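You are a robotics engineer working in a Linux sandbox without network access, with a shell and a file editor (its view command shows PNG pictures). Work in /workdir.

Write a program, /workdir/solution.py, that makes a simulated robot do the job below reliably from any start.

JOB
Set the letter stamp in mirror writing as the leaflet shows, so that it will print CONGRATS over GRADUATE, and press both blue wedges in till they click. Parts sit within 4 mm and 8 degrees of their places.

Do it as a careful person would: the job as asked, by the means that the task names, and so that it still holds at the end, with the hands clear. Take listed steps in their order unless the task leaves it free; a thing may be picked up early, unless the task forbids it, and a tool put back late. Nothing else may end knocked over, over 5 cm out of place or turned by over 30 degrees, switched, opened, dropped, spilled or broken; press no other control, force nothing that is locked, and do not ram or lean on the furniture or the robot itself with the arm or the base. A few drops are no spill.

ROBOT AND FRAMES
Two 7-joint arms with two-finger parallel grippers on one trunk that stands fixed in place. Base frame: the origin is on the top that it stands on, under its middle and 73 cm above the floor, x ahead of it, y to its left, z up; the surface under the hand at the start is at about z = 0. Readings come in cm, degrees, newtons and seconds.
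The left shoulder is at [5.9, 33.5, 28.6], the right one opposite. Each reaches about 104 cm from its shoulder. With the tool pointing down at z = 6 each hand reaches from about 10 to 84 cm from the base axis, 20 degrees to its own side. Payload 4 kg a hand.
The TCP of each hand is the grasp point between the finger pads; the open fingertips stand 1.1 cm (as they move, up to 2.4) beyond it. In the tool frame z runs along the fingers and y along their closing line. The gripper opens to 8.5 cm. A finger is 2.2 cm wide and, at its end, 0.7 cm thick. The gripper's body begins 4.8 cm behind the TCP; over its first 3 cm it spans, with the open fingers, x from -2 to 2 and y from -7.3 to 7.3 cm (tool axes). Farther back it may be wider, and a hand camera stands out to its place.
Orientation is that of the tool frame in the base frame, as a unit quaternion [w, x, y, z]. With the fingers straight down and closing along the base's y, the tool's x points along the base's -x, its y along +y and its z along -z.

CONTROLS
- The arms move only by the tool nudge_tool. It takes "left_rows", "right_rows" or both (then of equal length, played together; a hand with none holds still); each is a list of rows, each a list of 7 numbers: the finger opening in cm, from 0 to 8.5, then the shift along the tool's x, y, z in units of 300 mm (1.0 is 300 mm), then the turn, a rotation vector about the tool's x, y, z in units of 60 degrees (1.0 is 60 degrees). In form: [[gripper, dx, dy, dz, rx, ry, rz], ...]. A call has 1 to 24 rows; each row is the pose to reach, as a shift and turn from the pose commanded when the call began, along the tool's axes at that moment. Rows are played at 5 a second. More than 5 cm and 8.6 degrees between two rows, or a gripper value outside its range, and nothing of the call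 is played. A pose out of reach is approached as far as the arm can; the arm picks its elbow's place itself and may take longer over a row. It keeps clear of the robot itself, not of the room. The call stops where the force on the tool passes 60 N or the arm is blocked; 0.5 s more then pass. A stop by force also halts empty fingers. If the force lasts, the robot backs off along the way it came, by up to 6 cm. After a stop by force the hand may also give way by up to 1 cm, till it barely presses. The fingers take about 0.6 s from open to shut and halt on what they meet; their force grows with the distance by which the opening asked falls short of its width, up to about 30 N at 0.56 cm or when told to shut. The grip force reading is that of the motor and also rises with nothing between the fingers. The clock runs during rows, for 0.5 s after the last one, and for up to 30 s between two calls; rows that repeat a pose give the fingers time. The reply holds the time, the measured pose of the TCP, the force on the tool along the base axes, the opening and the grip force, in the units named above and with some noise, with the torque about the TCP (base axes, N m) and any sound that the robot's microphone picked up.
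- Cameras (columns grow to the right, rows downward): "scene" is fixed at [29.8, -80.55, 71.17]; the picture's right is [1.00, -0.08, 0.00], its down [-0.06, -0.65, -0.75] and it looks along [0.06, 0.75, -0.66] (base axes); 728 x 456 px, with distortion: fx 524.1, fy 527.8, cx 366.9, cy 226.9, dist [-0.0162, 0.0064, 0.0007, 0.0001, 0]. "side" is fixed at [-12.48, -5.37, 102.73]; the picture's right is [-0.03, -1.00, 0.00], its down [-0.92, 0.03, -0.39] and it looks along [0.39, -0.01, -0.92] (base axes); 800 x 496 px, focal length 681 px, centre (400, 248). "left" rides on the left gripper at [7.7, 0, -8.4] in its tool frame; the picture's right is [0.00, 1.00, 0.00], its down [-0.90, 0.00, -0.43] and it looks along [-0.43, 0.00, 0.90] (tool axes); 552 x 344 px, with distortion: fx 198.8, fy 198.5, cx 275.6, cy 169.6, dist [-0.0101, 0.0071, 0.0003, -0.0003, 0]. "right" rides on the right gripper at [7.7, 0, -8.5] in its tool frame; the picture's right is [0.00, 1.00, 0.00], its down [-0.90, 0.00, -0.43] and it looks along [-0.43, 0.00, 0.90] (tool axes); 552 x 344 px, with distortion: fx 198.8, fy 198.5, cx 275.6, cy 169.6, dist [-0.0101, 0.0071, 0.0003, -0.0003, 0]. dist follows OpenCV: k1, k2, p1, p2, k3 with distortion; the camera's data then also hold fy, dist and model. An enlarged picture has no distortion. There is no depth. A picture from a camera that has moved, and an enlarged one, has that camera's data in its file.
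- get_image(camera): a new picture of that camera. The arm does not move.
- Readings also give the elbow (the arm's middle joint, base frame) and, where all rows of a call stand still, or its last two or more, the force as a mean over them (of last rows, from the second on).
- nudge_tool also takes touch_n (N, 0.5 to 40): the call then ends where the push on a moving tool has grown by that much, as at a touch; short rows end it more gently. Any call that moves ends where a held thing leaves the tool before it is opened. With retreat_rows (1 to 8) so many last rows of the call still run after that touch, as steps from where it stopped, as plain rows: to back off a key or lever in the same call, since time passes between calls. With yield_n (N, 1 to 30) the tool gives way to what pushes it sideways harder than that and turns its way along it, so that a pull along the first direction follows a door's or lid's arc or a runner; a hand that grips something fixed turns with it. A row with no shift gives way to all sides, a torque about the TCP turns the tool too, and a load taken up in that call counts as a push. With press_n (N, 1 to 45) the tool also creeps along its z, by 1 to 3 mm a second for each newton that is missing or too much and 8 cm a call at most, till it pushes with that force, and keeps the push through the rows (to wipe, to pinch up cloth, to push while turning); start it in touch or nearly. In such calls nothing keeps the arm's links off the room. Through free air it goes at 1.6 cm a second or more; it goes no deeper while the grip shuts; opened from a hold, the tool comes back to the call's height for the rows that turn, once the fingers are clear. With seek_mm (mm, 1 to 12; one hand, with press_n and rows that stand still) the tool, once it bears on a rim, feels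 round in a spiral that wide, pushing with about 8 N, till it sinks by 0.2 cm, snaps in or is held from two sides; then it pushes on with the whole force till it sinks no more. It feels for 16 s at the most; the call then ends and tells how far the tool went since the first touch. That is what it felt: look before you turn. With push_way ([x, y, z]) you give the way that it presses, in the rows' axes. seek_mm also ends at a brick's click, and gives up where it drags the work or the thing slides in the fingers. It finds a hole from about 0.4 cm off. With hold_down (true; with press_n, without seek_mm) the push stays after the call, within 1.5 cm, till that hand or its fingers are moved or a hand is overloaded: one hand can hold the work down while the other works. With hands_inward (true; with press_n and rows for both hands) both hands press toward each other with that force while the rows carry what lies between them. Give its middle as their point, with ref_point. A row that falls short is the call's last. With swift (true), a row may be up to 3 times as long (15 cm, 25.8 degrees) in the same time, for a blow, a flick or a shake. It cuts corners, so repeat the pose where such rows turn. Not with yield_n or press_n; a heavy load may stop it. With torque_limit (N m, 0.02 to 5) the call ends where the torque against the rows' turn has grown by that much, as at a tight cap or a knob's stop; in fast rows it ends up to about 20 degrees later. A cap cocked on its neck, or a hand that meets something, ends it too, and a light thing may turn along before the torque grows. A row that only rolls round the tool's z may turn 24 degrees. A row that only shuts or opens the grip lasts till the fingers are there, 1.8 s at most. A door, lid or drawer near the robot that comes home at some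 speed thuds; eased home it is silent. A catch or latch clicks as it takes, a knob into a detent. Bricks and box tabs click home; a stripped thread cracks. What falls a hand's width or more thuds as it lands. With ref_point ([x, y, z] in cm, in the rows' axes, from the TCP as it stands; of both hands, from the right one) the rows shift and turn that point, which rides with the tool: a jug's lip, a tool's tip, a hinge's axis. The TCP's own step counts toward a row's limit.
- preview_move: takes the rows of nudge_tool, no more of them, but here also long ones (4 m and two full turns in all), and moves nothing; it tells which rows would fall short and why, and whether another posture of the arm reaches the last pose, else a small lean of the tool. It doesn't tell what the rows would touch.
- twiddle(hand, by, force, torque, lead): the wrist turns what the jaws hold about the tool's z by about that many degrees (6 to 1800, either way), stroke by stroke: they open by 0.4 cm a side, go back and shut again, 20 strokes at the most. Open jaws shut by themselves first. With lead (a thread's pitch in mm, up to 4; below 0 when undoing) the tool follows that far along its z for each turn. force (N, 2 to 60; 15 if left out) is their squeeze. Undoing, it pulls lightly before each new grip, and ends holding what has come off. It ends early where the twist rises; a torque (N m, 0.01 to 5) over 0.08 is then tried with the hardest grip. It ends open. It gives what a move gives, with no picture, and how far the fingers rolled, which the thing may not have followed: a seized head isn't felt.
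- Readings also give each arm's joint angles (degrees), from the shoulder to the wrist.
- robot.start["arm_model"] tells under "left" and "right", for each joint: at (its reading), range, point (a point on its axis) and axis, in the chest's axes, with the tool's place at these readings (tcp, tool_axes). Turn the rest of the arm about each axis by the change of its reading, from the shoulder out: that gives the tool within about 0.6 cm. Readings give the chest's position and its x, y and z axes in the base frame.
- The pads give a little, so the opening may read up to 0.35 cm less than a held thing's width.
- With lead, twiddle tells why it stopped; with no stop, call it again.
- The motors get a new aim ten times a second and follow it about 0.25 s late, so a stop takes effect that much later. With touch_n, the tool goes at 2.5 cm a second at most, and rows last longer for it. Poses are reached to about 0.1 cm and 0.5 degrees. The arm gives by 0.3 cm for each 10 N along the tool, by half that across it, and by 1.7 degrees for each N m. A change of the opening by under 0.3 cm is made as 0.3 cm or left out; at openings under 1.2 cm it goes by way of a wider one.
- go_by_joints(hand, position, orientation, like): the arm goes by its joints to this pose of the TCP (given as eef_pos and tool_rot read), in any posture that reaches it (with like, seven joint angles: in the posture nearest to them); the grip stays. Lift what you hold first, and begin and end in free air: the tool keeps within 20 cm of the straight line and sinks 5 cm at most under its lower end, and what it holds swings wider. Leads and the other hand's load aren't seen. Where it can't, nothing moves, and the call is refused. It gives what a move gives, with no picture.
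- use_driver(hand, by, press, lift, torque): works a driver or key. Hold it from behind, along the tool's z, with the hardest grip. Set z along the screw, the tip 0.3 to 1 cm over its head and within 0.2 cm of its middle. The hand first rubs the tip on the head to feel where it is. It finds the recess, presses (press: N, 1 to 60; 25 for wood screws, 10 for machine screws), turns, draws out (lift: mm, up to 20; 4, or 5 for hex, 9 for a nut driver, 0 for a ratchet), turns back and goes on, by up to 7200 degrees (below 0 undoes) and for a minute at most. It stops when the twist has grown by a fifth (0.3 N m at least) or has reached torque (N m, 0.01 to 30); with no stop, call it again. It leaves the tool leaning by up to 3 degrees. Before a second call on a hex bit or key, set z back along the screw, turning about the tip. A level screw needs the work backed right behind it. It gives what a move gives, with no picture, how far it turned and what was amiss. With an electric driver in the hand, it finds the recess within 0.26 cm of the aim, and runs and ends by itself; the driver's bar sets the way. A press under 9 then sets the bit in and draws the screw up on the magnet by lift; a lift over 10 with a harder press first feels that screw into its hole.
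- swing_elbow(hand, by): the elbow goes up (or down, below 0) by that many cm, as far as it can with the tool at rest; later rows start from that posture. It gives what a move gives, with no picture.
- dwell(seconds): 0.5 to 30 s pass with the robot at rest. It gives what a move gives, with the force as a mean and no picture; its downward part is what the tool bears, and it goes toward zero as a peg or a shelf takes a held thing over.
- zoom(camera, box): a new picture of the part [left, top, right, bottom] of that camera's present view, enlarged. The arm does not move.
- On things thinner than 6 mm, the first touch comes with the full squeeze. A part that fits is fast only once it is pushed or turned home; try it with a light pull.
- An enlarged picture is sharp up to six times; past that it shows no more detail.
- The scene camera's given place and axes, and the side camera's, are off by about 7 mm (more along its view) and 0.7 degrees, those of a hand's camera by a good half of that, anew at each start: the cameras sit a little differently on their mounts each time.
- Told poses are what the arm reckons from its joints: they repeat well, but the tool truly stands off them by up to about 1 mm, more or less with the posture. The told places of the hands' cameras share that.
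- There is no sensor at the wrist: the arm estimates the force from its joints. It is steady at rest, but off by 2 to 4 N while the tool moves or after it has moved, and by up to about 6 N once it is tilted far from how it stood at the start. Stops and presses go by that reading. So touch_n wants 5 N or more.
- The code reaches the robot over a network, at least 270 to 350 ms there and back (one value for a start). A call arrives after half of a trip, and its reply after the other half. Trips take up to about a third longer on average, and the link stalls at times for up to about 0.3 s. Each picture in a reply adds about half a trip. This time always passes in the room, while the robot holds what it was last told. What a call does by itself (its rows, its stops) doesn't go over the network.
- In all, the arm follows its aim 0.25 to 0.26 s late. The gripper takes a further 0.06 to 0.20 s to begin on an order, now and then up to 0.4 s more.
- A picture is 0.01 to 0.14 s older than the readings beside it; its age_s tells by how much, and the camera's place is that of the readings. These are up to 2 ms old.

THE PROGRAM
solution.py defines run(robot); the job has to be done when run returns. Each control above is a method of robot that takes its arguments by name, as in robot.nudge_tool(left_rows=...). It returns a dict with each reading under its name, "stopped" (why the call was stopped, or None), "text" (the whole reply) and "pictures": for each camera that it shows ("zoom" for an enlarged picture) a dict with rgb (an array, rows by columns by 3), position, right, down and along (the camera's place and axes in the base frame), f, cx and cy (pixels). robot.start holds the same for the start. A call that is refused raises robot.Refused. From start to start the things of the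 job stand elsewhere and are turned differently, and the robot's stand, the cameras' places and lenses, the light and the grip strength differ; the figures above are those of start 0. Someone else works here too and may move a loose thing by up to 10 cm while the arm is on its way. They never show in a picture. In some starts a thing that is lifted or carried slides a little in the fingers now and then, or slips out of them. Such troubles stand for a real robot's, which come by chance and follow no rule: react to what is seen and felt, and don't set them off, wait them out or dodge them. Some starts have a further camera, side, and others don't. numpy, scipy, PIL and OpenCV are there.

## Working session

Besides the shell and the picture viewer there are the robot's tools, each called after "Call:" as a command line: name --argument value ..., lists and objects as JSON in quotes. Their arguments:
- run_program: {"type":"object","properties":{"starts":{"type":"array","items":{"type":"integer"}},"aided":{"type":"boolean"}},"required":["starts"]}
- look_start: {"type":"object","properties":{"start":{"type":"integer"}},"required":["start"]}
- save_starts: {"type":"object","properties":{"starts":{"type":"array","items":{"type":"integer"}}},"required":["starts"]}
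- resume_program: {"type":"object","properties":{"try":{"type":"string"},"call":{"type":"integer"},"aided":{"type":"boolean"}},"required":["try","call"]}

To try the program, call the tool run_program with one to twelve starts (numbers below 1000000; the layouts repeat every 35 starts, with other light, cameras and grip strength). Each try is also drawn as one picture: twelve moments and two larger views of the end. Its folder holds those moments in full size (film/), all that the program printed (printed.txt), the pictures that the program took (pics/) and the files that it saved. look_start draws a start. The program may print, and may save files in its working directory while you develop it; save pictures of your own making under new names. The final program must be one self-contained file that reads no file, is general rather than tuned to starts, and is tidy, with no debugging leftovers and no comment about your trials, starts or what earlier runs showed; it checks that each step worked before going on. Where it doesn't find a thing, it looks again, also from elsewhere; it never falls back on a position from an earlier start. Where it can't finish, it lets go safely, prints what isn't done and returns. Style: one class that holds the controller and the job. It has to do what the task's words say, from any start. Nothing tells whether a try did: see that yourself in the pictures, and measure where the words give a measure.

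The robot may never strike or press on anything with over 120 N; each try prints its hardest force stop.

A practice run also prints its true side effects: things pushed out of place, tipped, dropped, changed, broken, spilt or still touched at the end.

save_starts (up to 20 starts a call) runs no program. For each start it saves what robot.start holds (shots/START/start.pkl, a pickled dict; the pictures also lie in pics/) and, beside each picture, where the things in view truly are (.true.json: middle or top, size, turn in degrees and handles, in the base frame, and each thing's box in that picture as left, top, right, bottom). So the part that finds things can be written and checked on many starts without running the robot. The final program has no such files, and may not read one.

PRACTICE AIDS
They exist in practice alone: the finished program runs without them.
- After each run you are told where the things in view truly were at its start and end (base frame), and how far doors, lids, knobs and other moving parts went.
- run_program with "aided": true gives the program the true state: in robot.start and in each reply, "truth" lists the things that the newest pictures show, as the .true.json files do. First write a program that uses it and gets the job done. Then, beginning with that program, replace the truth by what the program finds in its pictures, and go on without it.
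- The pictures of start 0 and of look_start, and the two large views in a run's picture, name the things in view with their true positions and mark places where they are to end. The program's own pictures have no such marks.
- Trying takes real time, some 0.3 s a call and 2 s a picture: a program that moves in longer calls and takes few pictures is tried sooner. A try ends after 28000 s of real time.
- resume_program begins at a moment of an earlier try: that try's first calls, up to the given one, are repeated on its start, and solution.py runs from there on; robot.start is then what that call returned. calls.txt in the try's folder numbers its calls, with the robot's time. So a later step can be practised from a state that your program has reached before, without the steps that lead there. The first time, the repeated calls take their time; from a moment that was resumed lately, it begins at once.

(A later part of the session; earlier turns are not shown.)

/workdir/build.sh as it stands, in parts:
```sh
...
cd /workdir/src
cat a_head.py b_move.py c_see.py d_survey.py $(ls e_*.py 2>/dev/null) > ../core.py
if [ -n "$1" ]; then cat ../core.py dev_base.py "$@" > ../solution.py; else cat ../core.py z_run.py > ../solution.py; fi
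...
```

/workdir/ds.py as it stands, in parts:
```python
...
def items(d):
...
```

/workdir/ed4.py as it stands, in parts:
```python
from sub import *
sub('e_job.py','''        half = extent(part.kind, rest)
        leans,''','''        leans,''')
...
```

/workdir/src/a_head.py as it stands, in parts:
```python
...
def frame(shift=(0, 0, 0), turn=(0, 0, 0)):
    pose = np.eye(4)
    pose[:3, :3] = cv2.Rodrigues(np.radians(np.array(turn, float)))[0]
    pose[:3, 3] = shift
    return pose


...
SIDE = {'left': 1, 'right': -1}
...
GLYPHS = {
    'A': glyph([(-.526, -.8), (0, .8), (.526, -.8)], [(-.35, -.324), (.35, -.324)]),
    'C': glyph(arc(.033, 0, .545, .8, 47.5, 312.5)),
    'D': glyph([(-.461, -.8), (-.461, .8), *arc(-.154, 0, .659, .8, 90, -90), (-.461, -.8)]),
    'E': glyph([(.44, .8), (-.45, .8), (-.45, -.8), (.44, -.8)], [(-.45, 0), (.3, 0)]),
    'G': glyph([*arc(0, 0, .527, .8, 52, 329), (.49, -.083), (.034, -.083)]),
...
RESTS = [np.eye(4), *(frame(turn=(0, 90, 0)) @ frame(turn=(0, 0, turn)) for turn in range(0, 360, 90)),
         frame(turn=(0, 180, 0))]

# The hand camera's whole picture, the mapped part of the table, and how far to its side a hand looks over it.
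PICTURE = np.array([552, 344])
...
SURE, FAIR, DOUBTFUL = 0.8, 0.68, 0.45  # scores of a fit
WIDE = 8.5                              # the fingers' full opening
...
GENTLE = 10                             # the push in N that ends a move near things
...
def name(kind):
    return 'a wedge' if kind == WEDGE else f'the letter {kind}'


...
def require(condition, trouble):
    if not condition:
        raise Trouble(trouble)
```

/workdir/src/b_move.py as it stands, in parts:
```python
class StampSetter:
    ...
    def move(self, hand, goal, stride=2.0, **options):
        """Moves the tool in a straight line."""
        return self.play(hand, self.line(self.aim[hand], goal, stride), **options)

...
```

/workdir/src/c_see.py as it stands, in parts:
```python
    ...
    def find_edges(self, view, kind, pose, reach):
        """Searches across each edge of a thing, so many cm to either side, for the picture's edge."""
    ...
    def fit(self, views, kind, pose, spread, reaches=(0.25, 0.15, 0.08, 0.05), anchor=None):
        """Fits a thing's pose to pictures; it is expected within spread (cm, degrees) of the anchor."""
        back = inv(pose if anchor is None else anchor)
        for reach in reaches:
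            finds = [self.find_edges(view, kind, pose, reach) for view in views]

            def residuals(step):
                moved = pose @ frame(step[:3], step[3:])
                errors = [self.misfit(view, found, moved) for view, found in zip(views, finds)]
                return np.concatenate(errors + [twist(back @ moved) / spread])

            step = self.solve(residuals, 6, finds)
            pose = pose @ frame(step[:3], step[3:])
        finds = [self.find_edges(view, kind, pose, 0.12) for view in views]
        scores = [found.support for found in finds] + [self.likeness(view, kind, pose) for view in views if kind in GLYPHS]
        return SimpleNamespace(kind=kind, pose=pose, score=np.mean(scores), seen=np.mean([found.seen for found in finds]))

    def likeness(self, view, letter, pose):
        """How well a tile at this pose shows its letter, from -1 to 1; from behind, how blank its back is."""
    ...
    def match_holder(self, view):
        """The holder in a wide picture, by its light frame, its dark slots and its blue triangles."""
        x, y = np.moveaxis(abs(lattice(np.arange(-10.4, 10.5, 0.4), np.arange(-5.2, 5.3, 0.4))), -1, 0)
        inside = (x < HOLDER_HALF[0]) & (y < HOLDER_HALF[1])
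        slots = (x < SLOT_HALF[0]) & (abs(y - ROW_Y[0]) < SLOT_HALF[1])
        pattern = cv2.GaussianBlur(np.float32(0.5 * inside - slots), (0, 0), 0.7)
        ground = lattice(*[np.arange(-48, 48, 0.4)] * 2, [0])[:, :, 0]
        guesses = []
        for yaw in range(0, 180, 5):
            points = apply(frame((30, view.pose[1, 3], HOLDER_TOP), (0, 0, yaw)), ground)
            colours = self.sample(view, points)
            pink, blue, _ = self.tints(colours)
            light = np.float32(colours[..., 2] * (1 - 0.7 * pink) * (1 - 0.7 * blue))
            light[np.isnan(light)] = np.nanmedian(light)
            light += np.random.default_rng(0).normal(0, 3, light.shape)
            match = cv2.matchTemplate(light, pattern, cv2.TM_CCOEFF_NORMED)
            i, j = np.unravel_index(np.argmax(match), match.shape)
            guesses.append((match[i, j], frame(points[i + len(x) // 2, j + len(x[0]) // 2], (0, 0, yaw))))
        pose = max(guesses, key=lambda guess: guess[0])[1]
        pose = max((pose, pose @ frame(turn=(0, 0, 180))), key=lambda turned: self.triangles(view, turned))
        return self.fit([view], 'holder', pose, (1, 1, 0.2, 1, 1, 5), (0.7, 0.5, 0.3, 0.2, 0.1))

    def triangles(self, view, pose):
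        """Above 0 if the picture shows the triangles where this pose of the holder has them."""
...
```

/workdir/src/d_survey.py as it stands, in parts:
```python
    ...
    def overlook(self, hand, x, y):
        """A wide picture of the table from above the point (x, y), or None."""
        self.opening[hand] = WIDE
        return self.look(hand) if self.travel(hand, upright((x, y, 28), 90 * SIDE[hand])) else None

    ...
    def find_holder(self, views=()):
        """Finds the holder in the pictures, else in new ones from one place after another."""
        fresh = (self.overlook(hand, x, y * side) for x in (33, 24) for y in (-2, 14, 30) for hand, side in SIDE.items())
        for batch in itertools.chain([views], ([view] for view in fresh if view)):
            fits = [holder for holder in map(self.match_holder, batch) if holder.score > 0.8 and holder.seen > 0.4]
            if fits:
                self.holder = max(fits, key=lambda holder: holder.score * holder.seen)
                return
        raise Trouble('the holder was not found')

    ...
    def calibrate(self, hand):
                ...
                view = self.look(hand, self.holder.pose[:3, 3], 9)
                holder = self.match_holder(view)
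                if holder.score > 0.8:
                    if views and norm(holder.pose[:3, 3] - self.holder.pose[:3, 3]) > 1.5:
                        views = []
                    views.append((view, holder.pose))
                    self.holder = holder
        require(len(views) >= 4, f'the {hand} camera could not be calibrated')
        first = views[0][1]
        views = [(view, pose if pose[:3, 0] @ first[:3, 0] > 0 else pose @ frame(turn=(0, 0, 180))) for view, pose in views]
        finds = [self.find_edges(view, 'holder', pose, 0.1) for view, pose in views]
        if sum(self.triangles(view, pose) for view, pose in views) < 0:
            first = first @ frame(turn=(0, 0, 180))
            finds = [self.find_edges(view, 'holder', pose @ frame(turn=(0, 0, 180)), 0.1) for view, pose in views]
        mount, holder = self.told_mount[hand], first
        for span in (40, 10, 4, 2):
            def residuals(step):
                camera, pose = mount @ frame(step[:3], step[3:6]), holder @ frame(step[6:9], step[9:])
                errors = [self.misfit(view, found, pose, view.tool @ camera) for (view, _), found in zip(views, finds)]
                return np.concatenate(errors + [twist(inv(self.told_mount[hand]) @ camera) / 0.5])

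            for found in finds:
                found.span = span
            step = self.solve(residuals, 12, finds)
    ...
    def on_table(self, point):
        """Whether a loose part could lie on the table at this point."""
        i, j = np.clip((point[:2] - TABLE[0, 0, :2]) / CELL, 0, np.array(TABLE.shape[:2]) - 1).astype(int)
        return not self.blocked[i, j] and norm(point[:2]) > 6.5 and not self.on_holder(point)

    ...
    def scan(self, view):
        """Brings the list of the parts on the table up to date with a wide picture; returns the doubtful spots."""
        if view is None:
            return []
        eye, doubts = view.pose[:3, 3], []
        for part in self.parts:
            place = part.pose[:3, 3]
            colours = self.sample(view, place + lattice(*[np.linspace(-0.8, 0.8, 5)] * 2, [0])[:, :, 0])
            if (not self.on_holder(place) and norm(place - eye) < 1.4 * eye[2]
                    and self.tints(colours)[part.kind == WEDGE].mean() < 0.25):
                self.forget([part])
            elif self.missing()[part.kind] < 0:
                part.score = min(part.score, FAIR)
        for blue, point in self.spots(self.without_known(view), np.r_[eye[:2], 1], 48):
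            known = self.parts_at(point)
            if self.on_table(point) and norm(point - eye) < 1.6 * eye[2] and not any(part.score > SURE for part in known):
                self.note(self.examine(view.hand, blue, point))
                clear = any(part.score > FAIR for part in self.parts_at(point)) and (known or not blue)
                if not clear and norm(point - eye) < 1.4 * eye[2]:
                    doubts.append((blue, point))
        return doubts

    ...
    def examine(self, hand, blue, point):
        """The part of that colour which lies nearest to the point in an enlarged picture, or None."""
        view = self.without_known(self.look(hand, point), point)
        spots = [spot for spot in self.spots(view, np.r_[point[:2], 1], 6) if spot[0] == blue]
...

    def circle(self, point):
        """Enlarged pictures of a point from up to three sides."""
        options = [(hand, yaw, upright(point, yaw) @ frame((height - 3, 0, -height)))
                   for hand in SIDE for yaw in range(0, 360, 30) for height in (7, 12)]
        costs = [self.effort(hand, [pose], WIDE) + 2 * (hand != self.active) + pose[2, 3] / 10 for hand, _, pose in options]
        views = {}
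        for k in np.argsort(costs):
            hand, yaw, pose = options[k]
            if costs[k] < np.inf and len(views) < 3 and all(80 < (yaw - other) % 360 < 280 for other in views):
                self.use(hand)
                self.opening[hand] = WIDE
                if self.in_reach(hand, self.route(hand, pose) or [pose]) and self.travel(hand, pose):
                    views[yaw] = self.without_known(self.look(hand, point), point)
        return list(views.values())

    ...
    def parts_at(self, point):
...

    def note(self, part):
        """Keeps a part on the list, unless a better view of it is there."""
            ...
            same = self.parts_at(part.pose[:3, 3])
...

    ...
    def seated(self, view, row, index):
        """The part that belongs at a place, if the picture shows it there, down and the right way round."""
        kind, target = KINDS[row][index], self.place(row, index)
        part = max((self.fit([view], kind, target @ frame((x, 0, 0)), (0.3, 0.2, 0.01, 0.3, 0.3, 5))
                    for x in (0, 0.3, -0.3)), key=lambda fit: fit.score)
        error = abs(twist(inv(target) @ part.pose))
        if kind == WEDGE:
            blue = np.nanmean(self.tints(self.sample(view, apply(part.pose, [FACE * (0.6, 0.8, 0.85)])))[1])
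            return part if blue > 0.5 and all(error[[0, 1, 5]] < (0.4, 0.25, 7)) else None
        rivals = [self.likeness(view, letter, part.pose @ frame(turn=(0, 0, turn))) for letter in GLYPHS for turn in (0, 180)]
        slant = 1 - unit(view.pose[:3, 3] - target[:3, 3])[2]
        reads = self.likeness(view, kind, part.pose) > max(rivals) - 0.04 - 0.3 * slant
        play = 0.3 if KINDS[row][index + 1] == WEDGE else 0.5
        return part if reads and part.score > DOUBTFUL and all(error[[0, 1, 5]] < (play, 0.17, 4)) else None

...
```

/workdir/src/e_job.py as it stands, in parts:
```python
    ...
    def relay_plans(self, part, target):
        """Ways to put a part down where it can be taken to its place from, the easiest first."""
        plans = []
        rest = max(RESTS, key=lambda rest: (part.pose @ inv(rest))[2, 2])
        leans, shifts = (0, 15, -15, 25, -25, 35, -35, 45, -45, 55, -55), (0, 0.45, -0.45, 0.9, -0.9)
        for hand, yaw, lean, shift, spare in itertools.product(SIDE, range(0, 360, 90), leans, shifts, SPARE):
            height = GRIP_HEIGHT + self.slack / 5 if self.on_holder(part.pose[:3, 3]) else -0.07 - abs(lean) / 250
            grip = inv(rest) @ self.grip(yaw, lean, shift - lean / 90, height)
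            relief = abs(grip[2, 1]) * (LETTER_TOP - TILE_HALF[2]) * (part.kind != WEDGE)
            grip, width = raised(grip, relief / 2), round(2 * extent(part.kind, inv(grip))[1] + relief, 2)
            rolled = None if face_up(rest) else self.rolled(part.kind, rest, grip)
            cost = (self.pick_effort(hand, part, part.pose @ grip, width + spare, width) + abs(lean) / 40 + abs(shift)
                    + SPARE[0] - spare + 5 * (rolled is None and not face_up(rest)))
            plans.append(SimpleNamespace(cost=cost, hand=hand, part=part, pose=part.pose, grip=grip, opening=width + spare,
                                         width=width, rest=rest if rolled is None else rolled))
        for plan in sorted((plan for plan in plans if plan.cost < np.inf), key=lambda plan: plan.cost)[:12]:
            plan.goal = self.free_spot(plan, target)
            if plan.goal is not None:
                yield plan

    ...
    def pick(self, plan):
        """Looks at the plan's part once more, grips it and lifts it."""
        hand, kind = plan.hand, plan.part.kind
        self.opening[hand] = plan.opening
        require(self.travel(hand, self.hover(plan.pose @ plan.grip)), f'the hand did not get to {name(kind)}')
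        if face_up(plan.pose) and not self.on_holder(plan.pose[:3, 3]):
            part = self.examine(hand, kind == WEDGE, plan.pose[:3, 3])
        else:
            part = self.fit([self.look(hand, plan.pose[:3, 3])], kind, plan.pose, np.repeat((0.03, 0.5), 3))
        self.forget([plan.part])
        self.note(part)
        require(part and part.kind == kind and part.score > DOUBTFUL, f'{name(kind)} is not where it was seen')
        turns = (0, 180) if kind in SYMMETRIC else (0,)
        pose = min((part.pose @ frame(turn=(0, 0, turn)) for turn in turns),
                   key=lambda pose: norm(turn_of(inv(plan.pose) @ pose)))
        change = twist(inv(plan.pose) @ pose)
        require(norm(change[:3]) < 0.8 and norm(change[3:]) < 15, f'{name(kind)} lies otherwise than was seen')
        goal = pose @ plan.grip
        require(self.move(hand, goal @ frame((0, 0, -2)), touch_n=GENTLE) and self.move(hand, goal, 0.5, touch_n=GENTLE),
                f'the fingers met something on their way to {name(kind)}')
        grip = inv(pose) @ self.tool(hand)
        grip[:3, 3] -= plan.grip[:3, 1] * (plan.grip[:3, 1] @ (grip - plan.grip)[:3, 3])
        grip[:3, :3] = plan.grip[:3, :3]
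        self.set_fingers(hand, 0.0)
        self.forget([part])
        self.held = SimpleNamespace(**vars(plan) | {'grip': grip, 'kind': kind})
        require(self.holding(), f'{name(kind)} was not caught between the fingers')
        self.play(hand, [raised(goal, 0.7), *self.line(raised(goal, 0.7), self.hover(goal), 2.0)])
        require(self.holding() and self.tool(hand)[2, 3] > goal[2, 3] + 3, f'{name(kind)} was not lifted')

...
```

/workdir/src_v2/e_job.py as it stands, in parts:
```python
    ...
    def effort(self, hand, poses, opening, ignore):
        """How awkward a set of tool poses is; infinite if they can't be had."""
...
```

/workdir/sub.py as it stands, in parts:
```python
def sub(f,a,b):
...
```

```bash
cd /workdir && cat > p.py <<'E'
from sub import *
sub('c_see.py','''        scores = [found.support for found in finds] + [self.likeness(view, kind, pose) for view in views if kind in GLYPHS]
        return SimpleNamespace(kind=kind, pose=pose, score=np.mean(scores), seen=np.mean([found.seen for found in finds]))
''','''        likenesses = [self.likeness(view, kind, pose) for view in views if kind in GLYPHS]
        return SimpleNamespace(kind=kind, pose=pose, score=np.mean([found.support for found in finds] + likenesses),
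                               seen=np.mean([found.seen for found in finds]))
''')
sub('d_survey.py','''        fresh = (self.overlook(hand, x, y * side) for x in (33, 24) for y in (-2, 14, 30) for hand, side in SIDE.items())
''','''        fresh = (self.overlook(hand, x, y * SIDE[hand]) for x, y, hand in itertools.product((33, 24), (-2, 14, 30), SIDE))
'''.replace("for x, y, hand in itertools.product((33, 24), (-2, 14, 30), SIDE))","for x in (33, 24) for y in (-2, 14, 30) for hand in SIDE)"))
sub('d_survey.py','''        first = views[0][1]
        views = [(view, pose if pose[:3, 0] @ first[:3, 0] > 0 else pose @ frame(turn=(0, 0, 180))) for view, pose in views]
        finds = [self.find_edges(view, 'holder', pose, 0.1) for view, pose in views]
        if sum(self.triangles(view, pose) for view, pose in views) < 0:
            first = first @ frame(turn=(0, 0, 180))
            finds = [self.find_edges(view, 'holder', pose @ frame(turn=(0, 0, 180)), 0.1) for view, pose in views]
        mount, holder = self.told_mount[hand], first
''','''        views = [(view, pose if pose[:3, 0] @ views[0][1][:3, 0] > 0 else pose @ ABOUT) for view, pose in views]
        if sum(self.triangles(view, pose) for view, pose in views) < 0:
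            views = [(view, pose @ ABOUT) for view, pose in views]
        finds = [self.find_edges(view, 'holder', pose, 0.1) for view, pose in views]
        mount, holder = self.told_mount[hand], views[0][1]
''')
sub('c_see.py','''pose = max((pose, pose @ frame(turn=(0, 0, 180))), key''','''pose = max((pose, pose @ ABOUT), key''')
sub('a_head.py','''         frame(turn=(0, 180, 0))]
''','''         frame(turn=(0, 180, 0))]
ABOUT = frame(turn=(0, 0, 180))
''')
sub('d_survey.py','''            known = self.parts_at(point)
            if self.on_table(point) and norm(point - eye) < 1.6 * eye[2] and not any(part.score > SURE for part in known):
                self.note(self.examine(view.hand, blue, point))
                clear = any(part.score > FAIR for part in self.parts_at(point)) and (known or not blue)
                if not clear and norm(point - eye) < 1.4 * eye[2]:
''','''            known, slant = self.parts_at(point), norm(point - eye) / eye[2]
            if self.on_table(point) and slant < 1.6 and not any(part.score > SURE for part in known):
                self.note(self.examine(view.hand, blue, point))
                clear = any(part.score > FAIR for part in self.parts_at(point)) and (known or not blue)
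                if not clear and slant < 1.4:
''')
sub('d_survey.py','''        costs = [self.effort(hand, [pose], WIDE) + 2 * (hand != self.active) + pose[2, 3] / 10 for hand, _, pose in options]
''','''        costs = [self.effort(hand, [pose], WIDE) + 2 * (hand != self.active) + pose[2, 3] / 10
                 for hand, _, pose in options]
''')
sub('d_survey.py','''        rivals = [self.likeness(view, letter, part.pose @ frame(turn=(0, 0, turn))) for letter in GLYPHS for turn in (0, 180)]
''','''        rivals = [self.likeness(view, letter, pose) for letter in GLYPHS for pose in (part.pose, part.pose @ ABOUT)]
''')
sub('e_job.py','''grip=grip, opening=width + spare,
                                         width=width, rest=rest if''','''grip=grip, width=width,
                                         opening=width + spare, rest=rest if''')
sub('e_job.py','''        require(self.move(hand, goal @ frame((0, 0, -2)), touch_n=GENTLE) and self.move(hand, goal, 0.5, touch_n=GENTLE),
                f'the fingers met something on their way to {name(kind)}')
''','''        require(self.move(hand, goal @ frame((0, 0, -2)), touch_n=GENTLE)
                and self.move(hand, goal, 0.5, touch_n=GENTLE), f'the fingers met something on the way to {name(kind)}')
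''')
E
python3 p.py && ./build.sh && awk 'length>120{print FILENAME": "FNR": "length}' src/[a-e]_*.py; grep -n "def study" -A28 src/d_survey.py; ./build.sh dev_run.py
```

```text
195:    def study(self, blue, point):
196-        """Finds out from several sides what lies at a point, and how: face up or fallen over."""
197-        views = self.circle(point)
198-        if not views:
199-            return
200-        self.forget([part for part in self.parts_at(point) if not self.on_holder(point)])
201-        kind = WEDGE if blue else max(GLYPHS, key=self.missing().__getitem__)
202-        fits = []
203-        for floor in HOLDER_TOP + np.array((-SLOT_DEPTH, 0, 1.1)) if self.on_holder(point) else [0.2]:
204-            level = [self.identify(view, blue, np.r_[point[:2], floor + TILE_HALF[2]]) for view in views]
205-            guesses = [(part.kind, part.pose) for part in level]
206-            guesses += [(kind, frame((*point[:2], floor + extent(kind, rest)[2]), (0, 0, yaw)) @ rest)
207-                        for rest in RESTS[1:] for yaw in range(0, 360, 20)]
208-            fits += [self.fit(views, *guess, np.repeat((0.5, 6), 3), (0.6, 0.4, 0.2)) for guess in guesses]
209-        fits.sort(key=lambda part: -part.score)
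210-        fits = [self.fit(views, part.kind, part.pose, np.repeat((0.5, 6), 3)) for part in fits[:12]]
211-        # The pictures agree only to a millimetre or so, which must not count against a fit.
212-        for part in fits:
213-            part.score = np.mean([self.fit([view], part.kind, part.pose, np.repeat((0.1, 0.1), 3), (0.2, 0.08)).score
214-                                  for view in views])
215-        part = max(fits, key=lambda part: part.score + 0.03 * face_up(part.pose))
216-        self.keep_height(views[0], part, extent(part.kind, part.pose)[2] - 0.1, np.inf)
217-        self.note(part)
218-
219-    def parts_at(self, point):
220-        return [part for part in self.parts if norm(part.pose[:3, 3] - point) < 1.4]
221-
222-    def note(self, part):
223-        """Keeps a part on the list, unless a better view of it is there."""
```

Call:
run_program --starts '[141,164,140,142,143,145,146,147,148,149,150,151]'

```text
start 141: the program ran to its end; ended at 1508 s after 792 calls; force stops 0; side effects: none; picture: runs/027_start141/film.png
truly, at the start (base frame, cm): stamp holder middle [29.7, 3.5, 1.2], turned -90.0 degrees; letter c tile middle [38.5, -0.3, 1.1], turned -99.0 degrees; letter o tile middle [38.5, 5.3, 1.1], turned 135.0 degrees; letter n tile middle [15.8, 19.9, 1.3], turned 68.0 degrees; letter g tile middle [39.6, -21.7, 0.9], turned -75.0 degrees; letter r tile middle [32.5, -27.0, 1.3], turned -101.0 degrees; letter a tile middle [15.9, -13.5, 1.3], turned -93.0 degrees; letter t tile middle [8.6, -25.2, 0.9], turned -90.0 degrees; letter s tile middle [5.3, -8.8, 0.9], turned -121.0 degrees; letter g tile middle [31.5, -19.7, 1.3], turned -75.0 degrees; letter r tile middle [27.1, -20.7, 1.3], turned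 93.0 degrees; letter a tile middle [20.2, -4.1, 1.3], turned -66.0 degrees; letter d tile middle [37.6, 36.6, 0.9], turned 89.0 degrees; letter u tile middle [19.3, 3.7, 1.3], turned -73.0 degrees; letter a tile middle [38.8, 23.2, 1.1], turned 129.0 degrees; letter t tile middle [18.7, 29.2, 1.3], turned -35.0 degrees
truly, at the end (base frame, cm): stamp holder middle [29.1, 2.8, 1.2], turned -90.0 degrees; letter c tile middle [31.3, -4.3, 2.2], turned -90.0 degrees; letter o tile middle [31.3, -2.5, 2.2], turned 90.0 degrees; letter n tile middle [31.3, -0.7, 2.2], turned 90.0 degrees; letter g tile middle [31.3, 1.1, 2.2], turned -90.0 degrees; letter r tile middle [31.3, 2.9, 2.2], turned -90.0 degrees; letter a tile middle [26.8, -0.7, 2.2], turned -90.0 degrees; letter t tile middle [26.8, 6.6, 2.2], turned -90.0 degrees; letter s tile middle [31.3, 8.4, 2.2], turned 90.0 degrees; letter g tile middle [26.8, -4.3, 2.2], turned -90.0 degrees; letter r tile middle [26.8, -2.5, 2.2], turned -90.0 degrees; letter a tile middle [31.3, 4.7, 2.2], turned -90.0 degrees; letter d tile middle [26.8, 1.1, 2.2], turned -90.0 degrees; letter u tile middle [26.8, 2.9, 2.2], turned -90.0 degrees; letter a tile middle [26.8, 4.8, 2.2], turned -90.0 degrees; letter t tile middle [31.3, 6.5, 2.2], turned -90.0 degrees
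801 the letter E lies otherwise than was seen
1017 the letter U is not where it was seen
1068 the letter D is not where it was seen
Both rows are set and locked.

start 164: the program ran to its end; ended at 971 s after 539 calls; force stops 0; side effects: none; picture: runs/027_start164/film.png
truly, at the start (base frame, cm): stamp holder middle [25.2, -16.8, 1.2], turned 159.0 degrees; letter c tile middle [36.1, 9.4, 1.3], turned 40.0 degrees; letter o tile middle [41.9, -19.1, 1.3], turned -125.0 degrees; letter n tile middle [39.9, 16.4, 1.1], turned 180.0 degrees; letter g tile middle [49.1, -24.6, 0.9], turned -29.0 degrees; letter r tile middle [37.9, -33.1, 1.3], turned -12.0 degrees; letter a tile middle [16.3, -28.2, 0.9], turned 153.0 degrees; letter t tile middle [10.3, -39.5, 0.9], turned -169.0 degrees; letter s tile middle [22.3, -27.9, 1.3], turned -80.0 degrees; letter g tile middle [45.1, -35.7, 0.9], turned 87.0 degrees; letter r tile middle [21.3, -40.3, 1.3], turned 95.0 degrees; letter a tile middle [25.5, -36.5, 1.3], turned 42.0 degrees; letter d tile middle [42.7, -13.2, 1.3], turned 108.0 degrees; letter u tile middle [22.9, 8.1, 1.3], turned -171.0 degrees; letter a tile middle [43.7, -5.9, 1.1], turned -93.0 degrees; letter t tile middle [27.0, 8.8, 1.3], turned -145.0 degrees
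truly, at the end (base frame, cm): stamp holder middle [25.3, -16.7, 1.2], turned 159.0 degrees; letter c tile middle [17.8, -16.4, 2.2], turned 159.0 degrees; letter o tile middle [19.5, -17.0, 2.2], turned -21.0 degrees; letter n tile middle [21.2, -17.6, 2.2], turned 159.0 degrees; letter g tile middle [22.9, -18.2, 2.2], turned 159.0 degrees; letter r tile middle [21.1, -12.7, 2.2], turned 159.0 degrees; letter a tile middle [26.3, -19.5, 2.2], turned 159.0 degrees; letter t tile middle [29.7, -16.0, 2.2], turned 159.0 degrees; letter s tile middle [29.7, -20.8, 2.2], turned -21.0 degrees; letter g tile middle [19.4, -12.1, 2.2], turned 159.0 degrees; letter r tile middle [24.6, -18.9, 2.2], turned 159.0 degrees; letter a tile middle [27.9, -15.3, 2.2], turned 158.0 degrees; letter d tile middle [24.4, -14.0, 2.2], turned 159.0 degrees; letter u tile middle [26.2, -14.7, 2.2], turned 159.0 degrees; letter a tile middle [22.8, -13.4, 2.2], turned 159.0 degrees; letter t tile middle [28.0, -20.1, 2.2], turned 159.0 degrees
347 the letter T is not where it was seen
Both rows are set and locked.

start 140: the program ran to its end; ended at 865 s after 494 calls; force stops 0; side effects: none; picture: runs/027_start140/film.png
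truly, at the start (base frame, cm): stamp holder middle [34.7, 3.5, 1.2], turned -90.0 degrees; letter c tile middle [43.2, 20.7, 1.1], turned 89.0 degrees; letter o tile middle [43.1, 5.1, 1.2], turned -153.0 degrees; letter n tile middle [21.6, 12.2, 1.3], turned 92.0 degrees; letter g tile middle [38.2, -11.5, 1.3], turned -88.0 degrees; letter r tile middle [43.0, -27.8, 1.2], turned -69.0 degrees; letter a tile middle [26.9, -9.9, 1.3], turned -73.0 degrees; letter t tile middle [24.1, -22.9, 1.3], turned 24.0 degrees; letter s tile middle [21.8, -14.2, 1.3], turned -130.0 degrees; letter g tile middle [46.3, -19.2, 0.9], turned 31.0 degrees; letter r tile middle [25.8, -28.2, 1.3], turned 151.0 degrees; letter a tile middle [23.2, -3.1, 1.3], turned 160.0 degrees; letter d tile middle [26.3, 9.8, 1.3], turned 146.0 degrees; letter u tile middle [19.9, 15.8, 1.1], turned -83.0 degrees; letter a tile middle [23.4, 2.4, 1.3], turned 45.0 degrees; letter t tile middle [33.3, 30.8, 1.3], turned 47.0 degrees
truly, at the end (base frame, cm): stamp holder middle [34.7, 3.4, 1.2], turned -90.0 degrees; letter c tile middle [36.9, -3.7, 2.2], turned -90.0 degrees; letter o tile middle [36.9, -1.9, 2.2], turned 90.0 degrees; letter n tile middle [37.0, -0.1, 2.2], turned 90.0 degrees; letter g tile middle [36.9, 1.7, 2.2], turned -90.0 degrees; letter r tile middle [32.5, -1.9, 2.2], turned -90.0 degrees; letter a tile middle [37.0, 5.3, 2.2], turned -90.0 degrees; letter t tile middle [36.9, 7.1, 2.2], turned -90.0 degrees; letter s tile middle [37.0, 8.9, 2.2], turned -90.0 degrees; letter g tile middle [32.5, -3.7, 2.2], turned -90.0 degrees; letter r tile middle [36.9, 3.5, 2.2], turned -90.0 degrees; letter a tile middle [32.4, 5.3, 2.2], turned -90.0 degrees; letter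 d tile middle [32.4, 1.7, 2.2], turned -91.0 degrees; letter u tile middle [32.5, 3.5, 2.2], turned -91.0 degrees; letter a tile middle [32.4, -0.1, 2.2], turned -90.0 degrees; letter t tile middle [32.4, 7.2, 2.2], turned -91.0 degrees
450 a wedge was not caught between the fingers
534 the letter G did not get to its place
Both rows are set and locked.

start 142: the program ran to its end; ended at 1171 s after 637 calls; force stops 0; side effects: none; picture: runs/027_start142/film.png
truly, at the start (base frame, cm): stamp holder middle [38.8, 6.7, 1.1], turned 168.0 degrees; letter c tile middle [38.2, 32.1, 1.1], turned -168.0 degrees; letter o tile middle [30.5, 29.7, 1.3], turned -40.0 degrees; letter n tile middle [38.6, 27.2, 1.1], turned 73.0 degrees; letter g tile middle [40.6, -4.8, 0.9], turned -36.0 degrees; letter r tile middle [35.7, -22.1, 1.3], turned 151.0 degrees; letter a tile middle [14.7, -9.9, 1.1], turned -141.0 degrees; letter t tile middle [21.6, 2.1, 1.3], turned 89.0 degrees; letter s tile middle [27.1, -19.5, 1.3], turned 52.0 degrees; letter g tile middle [38.9, -13.8, 1.1], turned 28.0 degrees; letter r tile middle [21.6, -11.3, 1.3], turned 108.0 degrees; letter a tile middle [19.1, -1.9, 1.3], turned -171.0 degrees; letter d tile middle [14.9, 22.1, 1.1], turned 18.0 degrees; letter u tile middle [29.6, 41.3, 1.1], turned -47.0 degrees; letter a tile middle [37.1, 18.4, 1.3], turned -26.0 degrees; letter t tile middle [20.8, 19.2, 1.3], turned 77.0 degrees
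truly, at the end (base frame, cm): stamp holder middle [38.8, 6.6, 1.1], turned 168.0 degrees; letter c tile middle [31.4, 5.9, 2.4], turned 168.0 degrees; letter o tile middle [33.2, 5.4, 2.3], turned 168.0 degrees; letter n tile middle [34.9, 5.1, 2.3], turned -12.0 degrees; letter g tile middle [36.7, 4.7, 2.2], turned 168.0 degrees; letter r tile middle [38.5, 4.3, 2.1], turned 168.0 degrees; letter a tile middle [35.9, 9.5, 2.2], turned 168.0 degrees; letter t tile middle [42.9, 8.0, 2.0], turned 168.0 degrees; letter s tile middle [43.8, 3.2, 1.9], turned 168.0 degrees; letter g tile middle [32.3, 10.2, 2.3], turned 168.0 degrees; letter r tile middle [34.1, 9.9, 2.3], turned 168.0 degrees; letter a tile middle [40.2, 4.0, 2.1], turned 168.0 degrees; letter d tile middle [37.6, 9.2, 2.2], turned 168.0 degrees; letter u tile middle [39.4, 8.7, 2.1], turned 168.0 degrees; letter a tile middle [41.1, 8.4, 2.0], turned 168.0 degrees; letter t tile middle [42.0, 3.6, 2.0], turned 169.0 degrees
561 a wedge lies otherwise than was seen
578 a wedge lies otherwise than was seen
848 the letter A did not get to its place
904 the letter A was not lifted
Both rows are set and locked.

start 143: the program ran to its end; ended at 805 s after 457 calls; force stops 0; side effects: none; picture: runs/027_start143/film.png
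truly, at the start (base frame, cm): stamp holder middle [34.7, 3.5, 1.2], turned -90.0 degrees; letter c tile middle [19.3, 28.0, 0.9], turned 176.0 degrees; letter o tile middle [38.6, 25.4, 1.3], turned -121.0 degrees; letter n tile middle [42.6, 18.9, 1.3], turned -4.0 degrees; letter g tile middle [43.6, -5.5, 1.0], turned -171.0 degrees; letter r tile middle [43.9, -27.4, 1.1], turned -130.0 degrees; letter a tile middle [26.4, -12.8, 1.3], turned -1.0 degrees; letter t tile middle [27.2, -26.6, 1.3], turned -154.0 degrees; letter s tile middle [23.6, -5.2, 1.3], turned 128.0 degrees; letter g tile middle [39.8, -10.2, 1.3], turned 23.0 degrees; letter r tile middle [15.6, -8.6, 0.9], turned -117.0 degrees; letter a tile middle [8.8, -9.9, 0.9], turned 154.0 degrees; letter d tile middle [32.8, 35.8, 1.2], turned 157.0 degrees; letter u tile middle [21.3, 4.6, 1.3], turned 73.0 degrees; letter a tile middle [33.7, 18.6, 1.3], turned 136.0 degrees; letter t tile middle [21.7, 9.1, 1.3], turned 158.0 degrees
truly, at the end (base frame, cm): stamp holder middle [34.4, 3.4, 1.2], turned -90.0 degrees; letter c tile middle [36.6, -3.7, 2.2], turned -91.0 degrees; letter o tile middle [36.6, -1.9, 2.2], turned -91.0 degrees; letter n tile middle [36.7, -0.1, 2.2], turned 89.0 degrees; letter g tile middle [32.2, -3.7, 2.2], turned -90.0 degrees; letter r tile middle [32.2, -1.9, 2.2], turned -90.0 degrees; letter a tile middle [32.2, -0.1, 2.2], turned -90.0 degrees; letter t tile middle [32.2, 7.1, 2.2], turned -90.0 degrees; letter s tile middle [36.7, 8.9, 2.2], turned 90.0 degrees; letter g tile middle [36.7, 1.7, 2.2], turned -91.0 degrees; letter r tile middle [36.7, 3.5, 2.2], turned -91.0 degrees; letter a tile middle [32.2, 5.3, 2.2], turned -90.0 degrees; letter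 d tile middle [32.2, 1.7, 2.2], turned -90.0 degrees; letter u tile middle [32.2, 3.5, 2.2], turned -90.0 degrees; letter a tile middle [36.7, 5.3, 2.2], turned -91.0 degrees; letter t tile middle [36.7, 7.1, 2.2], turned -90.0 degrees
Both rows are set and locked.

start 145: the program ran to its end; ended at 935 s after 544 calls; force stops 0; side effects: none; picture: runs/027_start145/film.png
truly, at the start (base frame, cm): stamp holder middle [29.7, 8.5, 1.2], turned -90.0 degrees; letter c tile middle [37.2, 27.3, 1.3], turned 144.0 degrees; letter o tile middle [38.5, 19.8, 1.1], turned 54.0 degrees; letter n tile middle [26.5, 30.0, 1.3], turned 1.0 degrees; letter g tile middle [35.0, -29.4, 0.9], turned 98.0 degrees; letter r tile middle [41.0, -12.0, 0.9], turned -85.0 degrees; letter a tile middle [18.2, -16.3, 1.3], turned 112.0 degrees; letter t tile middle [-0.1, -9.7, 0.9], turned -3.0 degrees; letter s tile middle [15.3, 2.0, 1.2], turned 77.0 degrees; letter g tile middle [42.1, -0.3, 0.9], turned 40.0 degrees; letter r tile middle [22.0, 0.0, 1.3], turned -123.0 degrees; letter a tile middle [13.7, -9.1, 0.9], turned 23.0 degrees; letter d tile middle [24.6, 35.2, 1.3], turned 50.0 degrees; letter u tile middle [33.9, 34.1, 1.3], turned -128.0 degrees; letter a tile middle [33.1, 27.4, 1.3], turned -164.0 degrees; letter t tile middle [17.5, 18.5, 1.3], turned -66.0 degrees
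truly, at the end (base frame, cm): stamp holder middle [29.8, 8.5, 1.2], turned -90.0 degrees; letter c tile middle [32.1, 1.4, 2.2], turned -90.0 degrees; letter o tile middle [32.1, 3.2, 2.2], turned -90.0 degrees; letter n tile middle [32.1, 5.0, 2.2], turned 90.0 degrees; letter g tile middle [32.1, 6.8, 2.2], turned -90.0 degrees; letter r tile middle [27.6, 3.2, 2.2], turned -90.0 degrees; letter a tile middle [27.6, 10.4, 2.2], turned -90.0 degrees; letter t tile middle [27.6, 12.2, 2.2], turned -90.0 degrees; letter s tile middle [32.1, 14.2, 2.2], turned 90.0 degrees; letter g tile middle [27.6, 1.4, 2.2], turned -90.0 degrees; letter r tile middle [32.1, 8.6, 2.2], turned -90.0 degrees; letter a tile middle [27.6, 5.0, 2.2], turned -90.0 degrees; letter d tile middle [27.6, 6.8, 2.2], turned -90.0 degrees; letter u tile middle [27.6, 8.6, 2.2], turned -90.0 degrees; letter a tile middle [32.1, 10.5, 2.2], turned -90.0 degrees; letter t tile middle [32.1, 12.3, 2.2], turned -90.0 degrees
742 the letter A is not where it was seen
Both rows are set and locked.

start 146: the program ran to its end; ended at 877 s after 472 calls; force stops 0; side effects: none; picture: runs/027_start146/film.png
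truly, at the start (base frame, cm): stamp holder middle [39.0, 19.1, 1.1], turned 14.0 degrees; letter c tile middle [29.3, 43.3, 1.3], turned -136.0 degrees; letter o tile middle [37.5, 36.7, 1.3], turned 21.0 degrees; letter n tile middle [30.4, 50.1, 1.3], turned -13.0 degrees; letter g tile middle [35.2, -14.1, 1.1], turned -7.0 degrees; letter r tile middle [43.4, -3.7, 0.9], turned 84.0 degrees; letter a tile middle [16.5, -0.4, 1.3], turned 6.0 degrees; letter t tile middle [20.2, -5.5, 1.3], turned 21.0 degrees; letter s tile middle [23.8, -10.8, 1.3], turned -79.0 degrees; letter g tile middle [40.4, -13.6, 0.9], turned -174.0 degrees; letter r tile middle [15.8, 4.0, 1.3], turned 38.0 degrees; letter a tile middle [19.0, 10.9, 1.3], turned 145.0 degrees; letter d tile middle [26.8, 51.9, 0.9], turned -174.0 degrees; letter u tile middle [34.7, 43.0, 1.3], turned 162.0 degrees; letter a tile middle [19.3, 23.8, 1.3], turned 173.0 degrees; letter t tile middle [15.3, 34.4, 1.2], turned -67.0 degrees
truly, at the end (base frame, cm): stamp holder middle [39.2, 18.9, 1.1], turned 14.0 degrees; letter c tile middle [45.6, 22.9, 1.9], turned 14.0 degrees; letter o tile middle [43.8, 22.4, 1.9], turned 14.0 degrees; letter n tile middle [42.1, 22.0, 2.0], turned 14.0 degrees; letter g tile middle [40.3, 21.6, 2.1], turned 14.0 degrees; letter r tile middle [44.9, 18.1, 1.9], turned 14.0 degrees; letter a tile middle [36.9, 20.7, 2.2], turned 14.0 degrees; letter t tile middle [35.1, 20.3, 2.2], turned 14.0 degrees; letter s tile middle [33.4, 19.8, 2.3], turned 15.0 degrees; letter g tile middle [46.7, 18.5, 1.8], turned 14.0 degrees; letter r tile middle [38.6, 21.1, 2.1], turned 14.0 degrees; letter a tile middle [43.2, 17.6, 2.0], turned 14.0 degrees; letter d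 tile middle [41.5, 17.2, 2.0], turned 14.0 degrees; letter u tile middle [39.7, 16.7, 2.1], turned 14.0 degrees; letter a tile middle [38.0, 16.3, 2.1], turned 14.0 degrees; letter t tile middle [36.2, 15.9, 2.2], turned 14.0 degrees
Both rows are set and locked.

start 147: the program ran to its end; ended at 841 s after 508 calls; force stops 0; side effects: none; picture: runs/027_start147/film.png
truly, at the start (base frame, cm): stamp holder middle [40.0, 10.9, 1.2], turned 5.0 degrees; letter c tile middle [23.1, 9.7, 1.3], turned 137.0 degrees; letter o tile middle [22.0, 30.6, 1.3], turned -71.0 degrees; letter n tile middle [44.2, 25.0, 0.9], turned -148.0 degrees; letter g tile middle [36.6, 0.2, 1.3], turned -71.0 degrees; letter r tile middle [43.7, -1.7, 1.0], turned -170.0 degrees; letter a tile middle [27.1, 3.6, 1.3], turned -26.0 degrees; letter t tile middle [12.8, -4.6, 0.9], turned 163.0 degrees; letter s tile middle [25.9, -8.6, 1.3], turned -66.0 degrees; letter g tile middle [46.0, -19.5, 0.9], turned -105.0 degrees; letter r tile middle [20.2, 5.1, 1.2], turned -40.0 degrees; letter a tile middle [29.0, -15.3, 1.3], turned 83.0 degrees; letter d tile middle [39.1, 35.1, 1.3], turned -179.0 degrees; letter u tile middle [25.7, 20.3, 1.3], turned 80.0 degrees; letter a tile middle [36.0, 22.6, 1.3], turned -108.0 degrees; letter t tile middle [26.2, 13.9, 1.3], turned 91.0 degrees
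truly, at the end (base frame, cm): stamp holder middle [40.2, 11.2, 1.2], turned 5.0 degrees; letter c tile middle [47.1, 14.0, 2.2], turned 5.0 degrees; letter o tile middle [45.3, 13.8, 2.2], turned -175.0 degrees; letter n tile middle [43.5, 13.7, 2.2], turned -175.0 degrees; letter g tile middle [41.7, 13.5, 2.2], turned 5.0 degrees; letter r tile middle [45.7, 9.3, 2.2], turned 5.0 degrees; letter a tile middle [43.9, 9.2, 2.2], turned 5.0 degrees; letter t tile middle [36.7, 8.6, 2.2], turned 5.0 degrees; letter s tile middle [34.5, 12.9, 2.2], turned -175.0 degrees; letter g tile middle [47.5, 9.6, 2.2], turned 5.0 degrees; letter r tile middle [39.9, 13.4, 2.2], turned 5.0 degrees; letter a tile middle [38.1, 13.2, 2.2], turned 5.0 degrees; letter d tile middle [42.1, 9.0, 2.2], turned 5.0 degrees; letter u tile middle [40.3, 8.9, 2.2], turned 5.0 degrees; letter a tile middle [38.5, 8.7, 2.2], turned 5.0 degrees; letter t tile middle [36.3, 13.1, 2.2], turned 5.0 degrees
Both rows are set and locked.

start 148: the program ran to its end; ended at 745 s after 444 calls; force stops 0; side effects: none; picture: runs/027_start148/film.png
truly, at the start (base frame, cm): stamp holder middle [28.9, 16.5, 1.2], turned -167.0 degrees; letter c tile middle [37.9, 39.7, 1.3], turned 164.0 degrees; letter o tile middle [32.2, 40.4, 1.3], turned 83.0 degrees; letter n tile middle [33.7, 27.1, 1.3], turned -132.0 degrees; letter g tile middle [36.5, 0.6, 1.3], turned -176.0 degrees; letter r tile middle [45.7, -5.6, 0.9], turned 56.0 degrees; letter a tile middle [15.1, -4.0, 0.9], turned -127.0 degrees; letter t tile middle [25.2, -3.9, 1.3], turned 153.0 degrees; letter s tile middle [26.5, -18.1, 1.3], turned 159.0 degrees; letter g tile middle [44.1, -18.4,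 0.9], turned -88.0 degrees; letter r tile middle [19.0, -8.6, 0.9], turned -109.0 degrees; letter a tile middle [27.6, 6.7, 1.3], turned 139.0 degrees; letter d tile middle [40.2, 43.8, 1.3], turned 169.0 degrees; letter u tile middle [31.0, 34.8, 1.3], turned -42.0 degrees; letter a tile middle [38.3, 28.5, 1.3], turned -146.0 degrees; letter t tile middle [24.3, 39.0, 1.3], turned 142.0 degrees
truly, at the end (base frame, cm): stamp holder middle [28.7, 16.7, 1.2], turned -166.0 degrees; letter c tile middle [22.3, 12.9, 2.2], turned -167.0 degrees; letter o tile middle [24.1, 13.3, 2.2], turned 14.0 degrees; letter n tile middle [25.8, 13.7, 2.2], turned -167.0 degrees; letter g tile middle [27.6, 14.1, 2.2], turned -167.0 degrees; letter r tile middle [23.0, 17.7, 2.2], turned -166.0 degrees; letter a tile middle [24.8, 18.0, 2.2], turned -166.0 degrees; letter t tile middle [32.8, 15.4, 2.2], turned -167.0 degrees; letter s tile middle [34.6, 15.8, 2.2], turned -166.0 degrees; letter g tile middle [21.3, 17.2, 2.2], turned -166.0 degrees; letter r tile middle [29.3, 14.5, 2.2], turned -167.0 degrees; letter a tile middle [31.1, 15.0, 2.2], turned -167.0 degrees; letter d tile middle [26.5, 18.5, 2.2], turned -166.0 degrees; letter u tile middle [28.3, 18.9, 2.2], turned -166.0 degrees; letter a tile middle [30.0, 19.3, 2.2], turned -166.0 degrees; letter t tile middle [31.8, 19.7, 2.2], turned -166.0 degrees
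Both rows are set and locked.

start 149: the program ran to its end; ended at 802 s after 459 calls; force stops 0; side effects: none; picture: runs/027_start149/film.png
truly, at the start (base frame, cm): stamp holder middle [38.9, 13.6, 1.2], turned 109.0 degrees; letter c tile middle [42.3, 38.2, 1.3], turned -86.0 degrees; letter o tile middle [30.3, 34.5, 1.3], turned 173.0 degrees; letter n tile middle [21.4, 39.2, 1.3], turned -22.0 degrees; letter g tile middle [46.9, -7.5, 0.9], turned 171.0 degrees; letter r tile middle [35.5, -21.9, 0.9], turned -157.0 degrees; letter a tile middle [13.4, -5.4, 0.9], turned 158.0 degrees; letter t tile middle [30.0, -16.0, 1.3], turned -30.0 degrees; letter s tile middle [22.0, 5.7, 1.3], turned 3.0 degrees; letter g tile middle [46.3, -20.4, 0.9], turned -47.0 degrees; letter r tile middle [21.5, -0.7, 1.3], turned -121.0 degrees; letter a tile middle [25.5, -16.8, 1.3], turned -115.0 degrees; letter d tile middle [26.2, 8.6, 1.3], turned -88.0 degrees; letter u tile middle [21.0, 27.9, 1.3], turned 17.0 degrees; letter a tile middle [34.1, 46.2, 1.1], turned -115.0 degrees; letter t tile middle [27.0, 12.9, 1.3], turned -8.0 degrees
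truly, at the end (base frame, cm): stamp holder middle [38.8, 13.6, 1.2], turned 109.0 degrees; letter c tile middle [34.3, 19.6, 2.2], turned 109.0 degrees; letter o tile middle [34.9, 17.9, 2.2], turned 109.0 degrees; letter n tile middle [35.5, 16.2, 2.2], turned -71.0 degrees; letter g tile middle [36.1, 14.5, 2.2], turned 109.0 degrees; letter r tile middle [36.7, 12.8, 2.2], turned 109.0 degrees; letter a tile middle [39.8, 17.7, 2.2], turned 109.0 degrees; letter t tile middle [37.8, 9.4, 2.2], turned 109.0 degrees; letter s tile middle [38.4, 7.7, 2.2], turned -71.0 degrees; letter g tile middle [38.6, 21.1, 2.2], turned 109.0 degrees; letter r tile middle [39.2, 19.4, 2.2], turned 109.0 degrees; letter a tile middle [41.5, 12.6, 2.2], turned 109.0 degrees; letter d tile middle [40.4, 16.0, 2.2], turned 109.0 degrees; letter u tile middle [40.9, 14.3, 2.2], turned 109.0 degrees; letter a tile middle [37.2, 11.1, 2.2], turned 109.0 degrees; letter t tile middle [42.1, 10.8, 2.2], turned 109.0 degrees
Both rows are set and locked.

start 150: the program ran to its end; ended at 847 s after 473 calls; force stops 0; side effects: none; picture: runs/027_start150/film.png
truly, at the start (base frame, cm): stamp holder middle [29.9, 0.0, 1.2], turned -87.0 degrees; letter c tile middle [39.2, 8.5, 0.9], turned 56.0 degrees; letter o tile middle [24.4, 30.9, 1.3], turned 54.0 degrees; letter n tile middle [38.1, 17.7, 1.0], turned 172.0 degrees; letter g tile middle [36.6, -24.0, 1.3], turned 134.0 degrees; letter r tile middle [31.1, -21.1, 1.3], turned 75.0 degrees; letter a tile middle [25.3, -19.0, 1.3], turned -134.0 degrees; letter t tile middle [16.2, -25.4, 1.1], turned 71.0 degrees; letter s tile middle [19.9, -10.2, 1.3], turned -19.0 degrees; letter g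 tile middle [42.6, -10.2, 0.9], turned 18.0 degrees; letter r tile middle [25.0, -14.6, 1.3], turned -107.0 degrees; letter a tile middle [8.4, -12.4, 0.9], turned 35.0 degrees; letter d tile middle [14.8, 26.2, 1.3], turned -168.0 degrees; letter u tile middle [23.7, 13.1, 1.3], turned 175.0 degrees; letter a tile middle [20.2, 4.7, 1.3], turned 157.0 degrees; letter t tile middle [19.4, 0.7, 1.3], turned 3.0 degrees
truly, at the end (base frame, cm): stamp holder middle [29.7, -0.1, 1.2], turned -88.0 degrees; letter c tile middle [32.3, -7.1, 2.2], turned -88.0 degrees; letter o tile middle [32.2, -5.3, 2.2], turned 92.0 degrees; letter n tile middle [32.1, -3.5, 2.2], turned -88.0 degrees; letter g tile middle [32.0, -1.7, 2.2], turned -88.0 degrees; letter r tile middle [27.7, -5.5, 2.2], turned -88.0 degrees; letter a tile middle [32.0, 1.9, 2.2], turned -88.0 degrees; letter t tile middle [27.4, 3.5, 2.2], turned -88.0 degrees; letter s tile middle [31.8, 5.5, 2.2], turned -88.0 degrees; letter g tile middle [27.8, -7.3, 2.2], turned -88.0 degrees; letter r tile middle [32.0, 0.1, 2.2], turned -88.0 degrees; letter a tile middle [27.6, -3.7, 2.2], turned -88.0 degrees; letter d tile middle [27.5, -1.9, 2.2], turned -88.0 degrees; letter u tile middle [27.5, -0.1, 2.2], turned -88.0 degrees; letter a tile middle [27.4, 1.7, 2.2], turned -88.0 degrees; letter t tile middle [31.9, 3.7, 2.2], turned -88.0 degrees
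Both rows are set and locked.

start 151: the program ran to its end; ended at 864 s after 522 calls; force stops 0; side effects: none; picture: runs/027_start151/film.png
truly, at the start (base frame, cm): stamp holder middle [34.7, 3.5, 1.2], turned -90.0 degrees; letter c tile middle [32.9, 34.0, 1.3], turned -53.0 degrees; letter o tile middle [44.0, 14.5, 1.1], turned 109.0 degrees; letter n tile middle [40.0, 31.7, 1.3], turned 71.0 degrees; letter g tile middle [35.7, -26.6, 1.3], turned -141.0 degrees; letter r tile middle [47.0, -12.7, 0.9], turned -29.0 degrees; letter a tile middle [17.4, -24.7, 0.9], turned -55.0 degrees; letter t tile middle [30.4, -19.1, 1.3], turned -42.0 degrees; letter s tile middle [13.9, -9.9, 0.9], turned 98.0 degrees; letter g tile middle [39.5, -9.8, 1.3], turned 144.0 degrees; letter r tile middle [27.7, -14.6, 1.3], turned -132.0 degrees; letter a tile middle [24.9, -4.0, 1.3], turned 41.0 degrees; letter d tile middle [29.7, 19.3, 1.3], turned 102.0 degrees; letter u tile middle [43.9, 10.3, 1.1], turned -51.0 degrees; letter a tile middle [25.8, 12.1, 1.3], turned -66.0 degrees; letter t tile middle [21.4, 4.1, 1.3], turned 30.0 degrees
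truly, at the end (base frame, cm): stamp holder middle [34.6, 3.3, 1.2], turned -90.0 degrees; letter c tile middle [36.8, -3.8, 2.2], turned -90.0 degrees; letter o tile middle [36.8, -2.0, 2.2], turned 90.0 degrees; letter n tile middle [36.9, -0.2, 2.2], turned -90.0 degrees; letter g tile middle [32.3, -3.8, 2.2], turned -90.0 degrees; letter r tile middle [32.4, -2.0, 2.2], turned -90.0 degrees; letter a tile middle [32.3, 5.2, 2.2], turned -90.0 degrees; letter t tile middle [36.8, 7.0, 2.2], turned -90.0 degrees; letter s tile middle [36.9, 8.8, 2.2], turned 90.0 degrees; letter g tile middle [36.8, 1.6, 2.2], turned -90.0 degrees; letter r tile middle [36.8, 3.4, 2.2], turned -90.0 degrees; letter a tile middle [32.3, -0.2, 2.2], turned -90.0 degrees; letter d tile middle [32.3, 1.6, 2.2], turned -90.0 degrees; letter u tile middle [32.4, 3.4, 2.2], turned -90.0 degrees; letter a tile middle [36.8, 5.2, 2.2], turned -90.0 degrees; letter t tile middle [32.3, 7.0, 2.2], turned -90.0 degrees
672 the letter U does not go into its slot
Both rows are set and locked.
```

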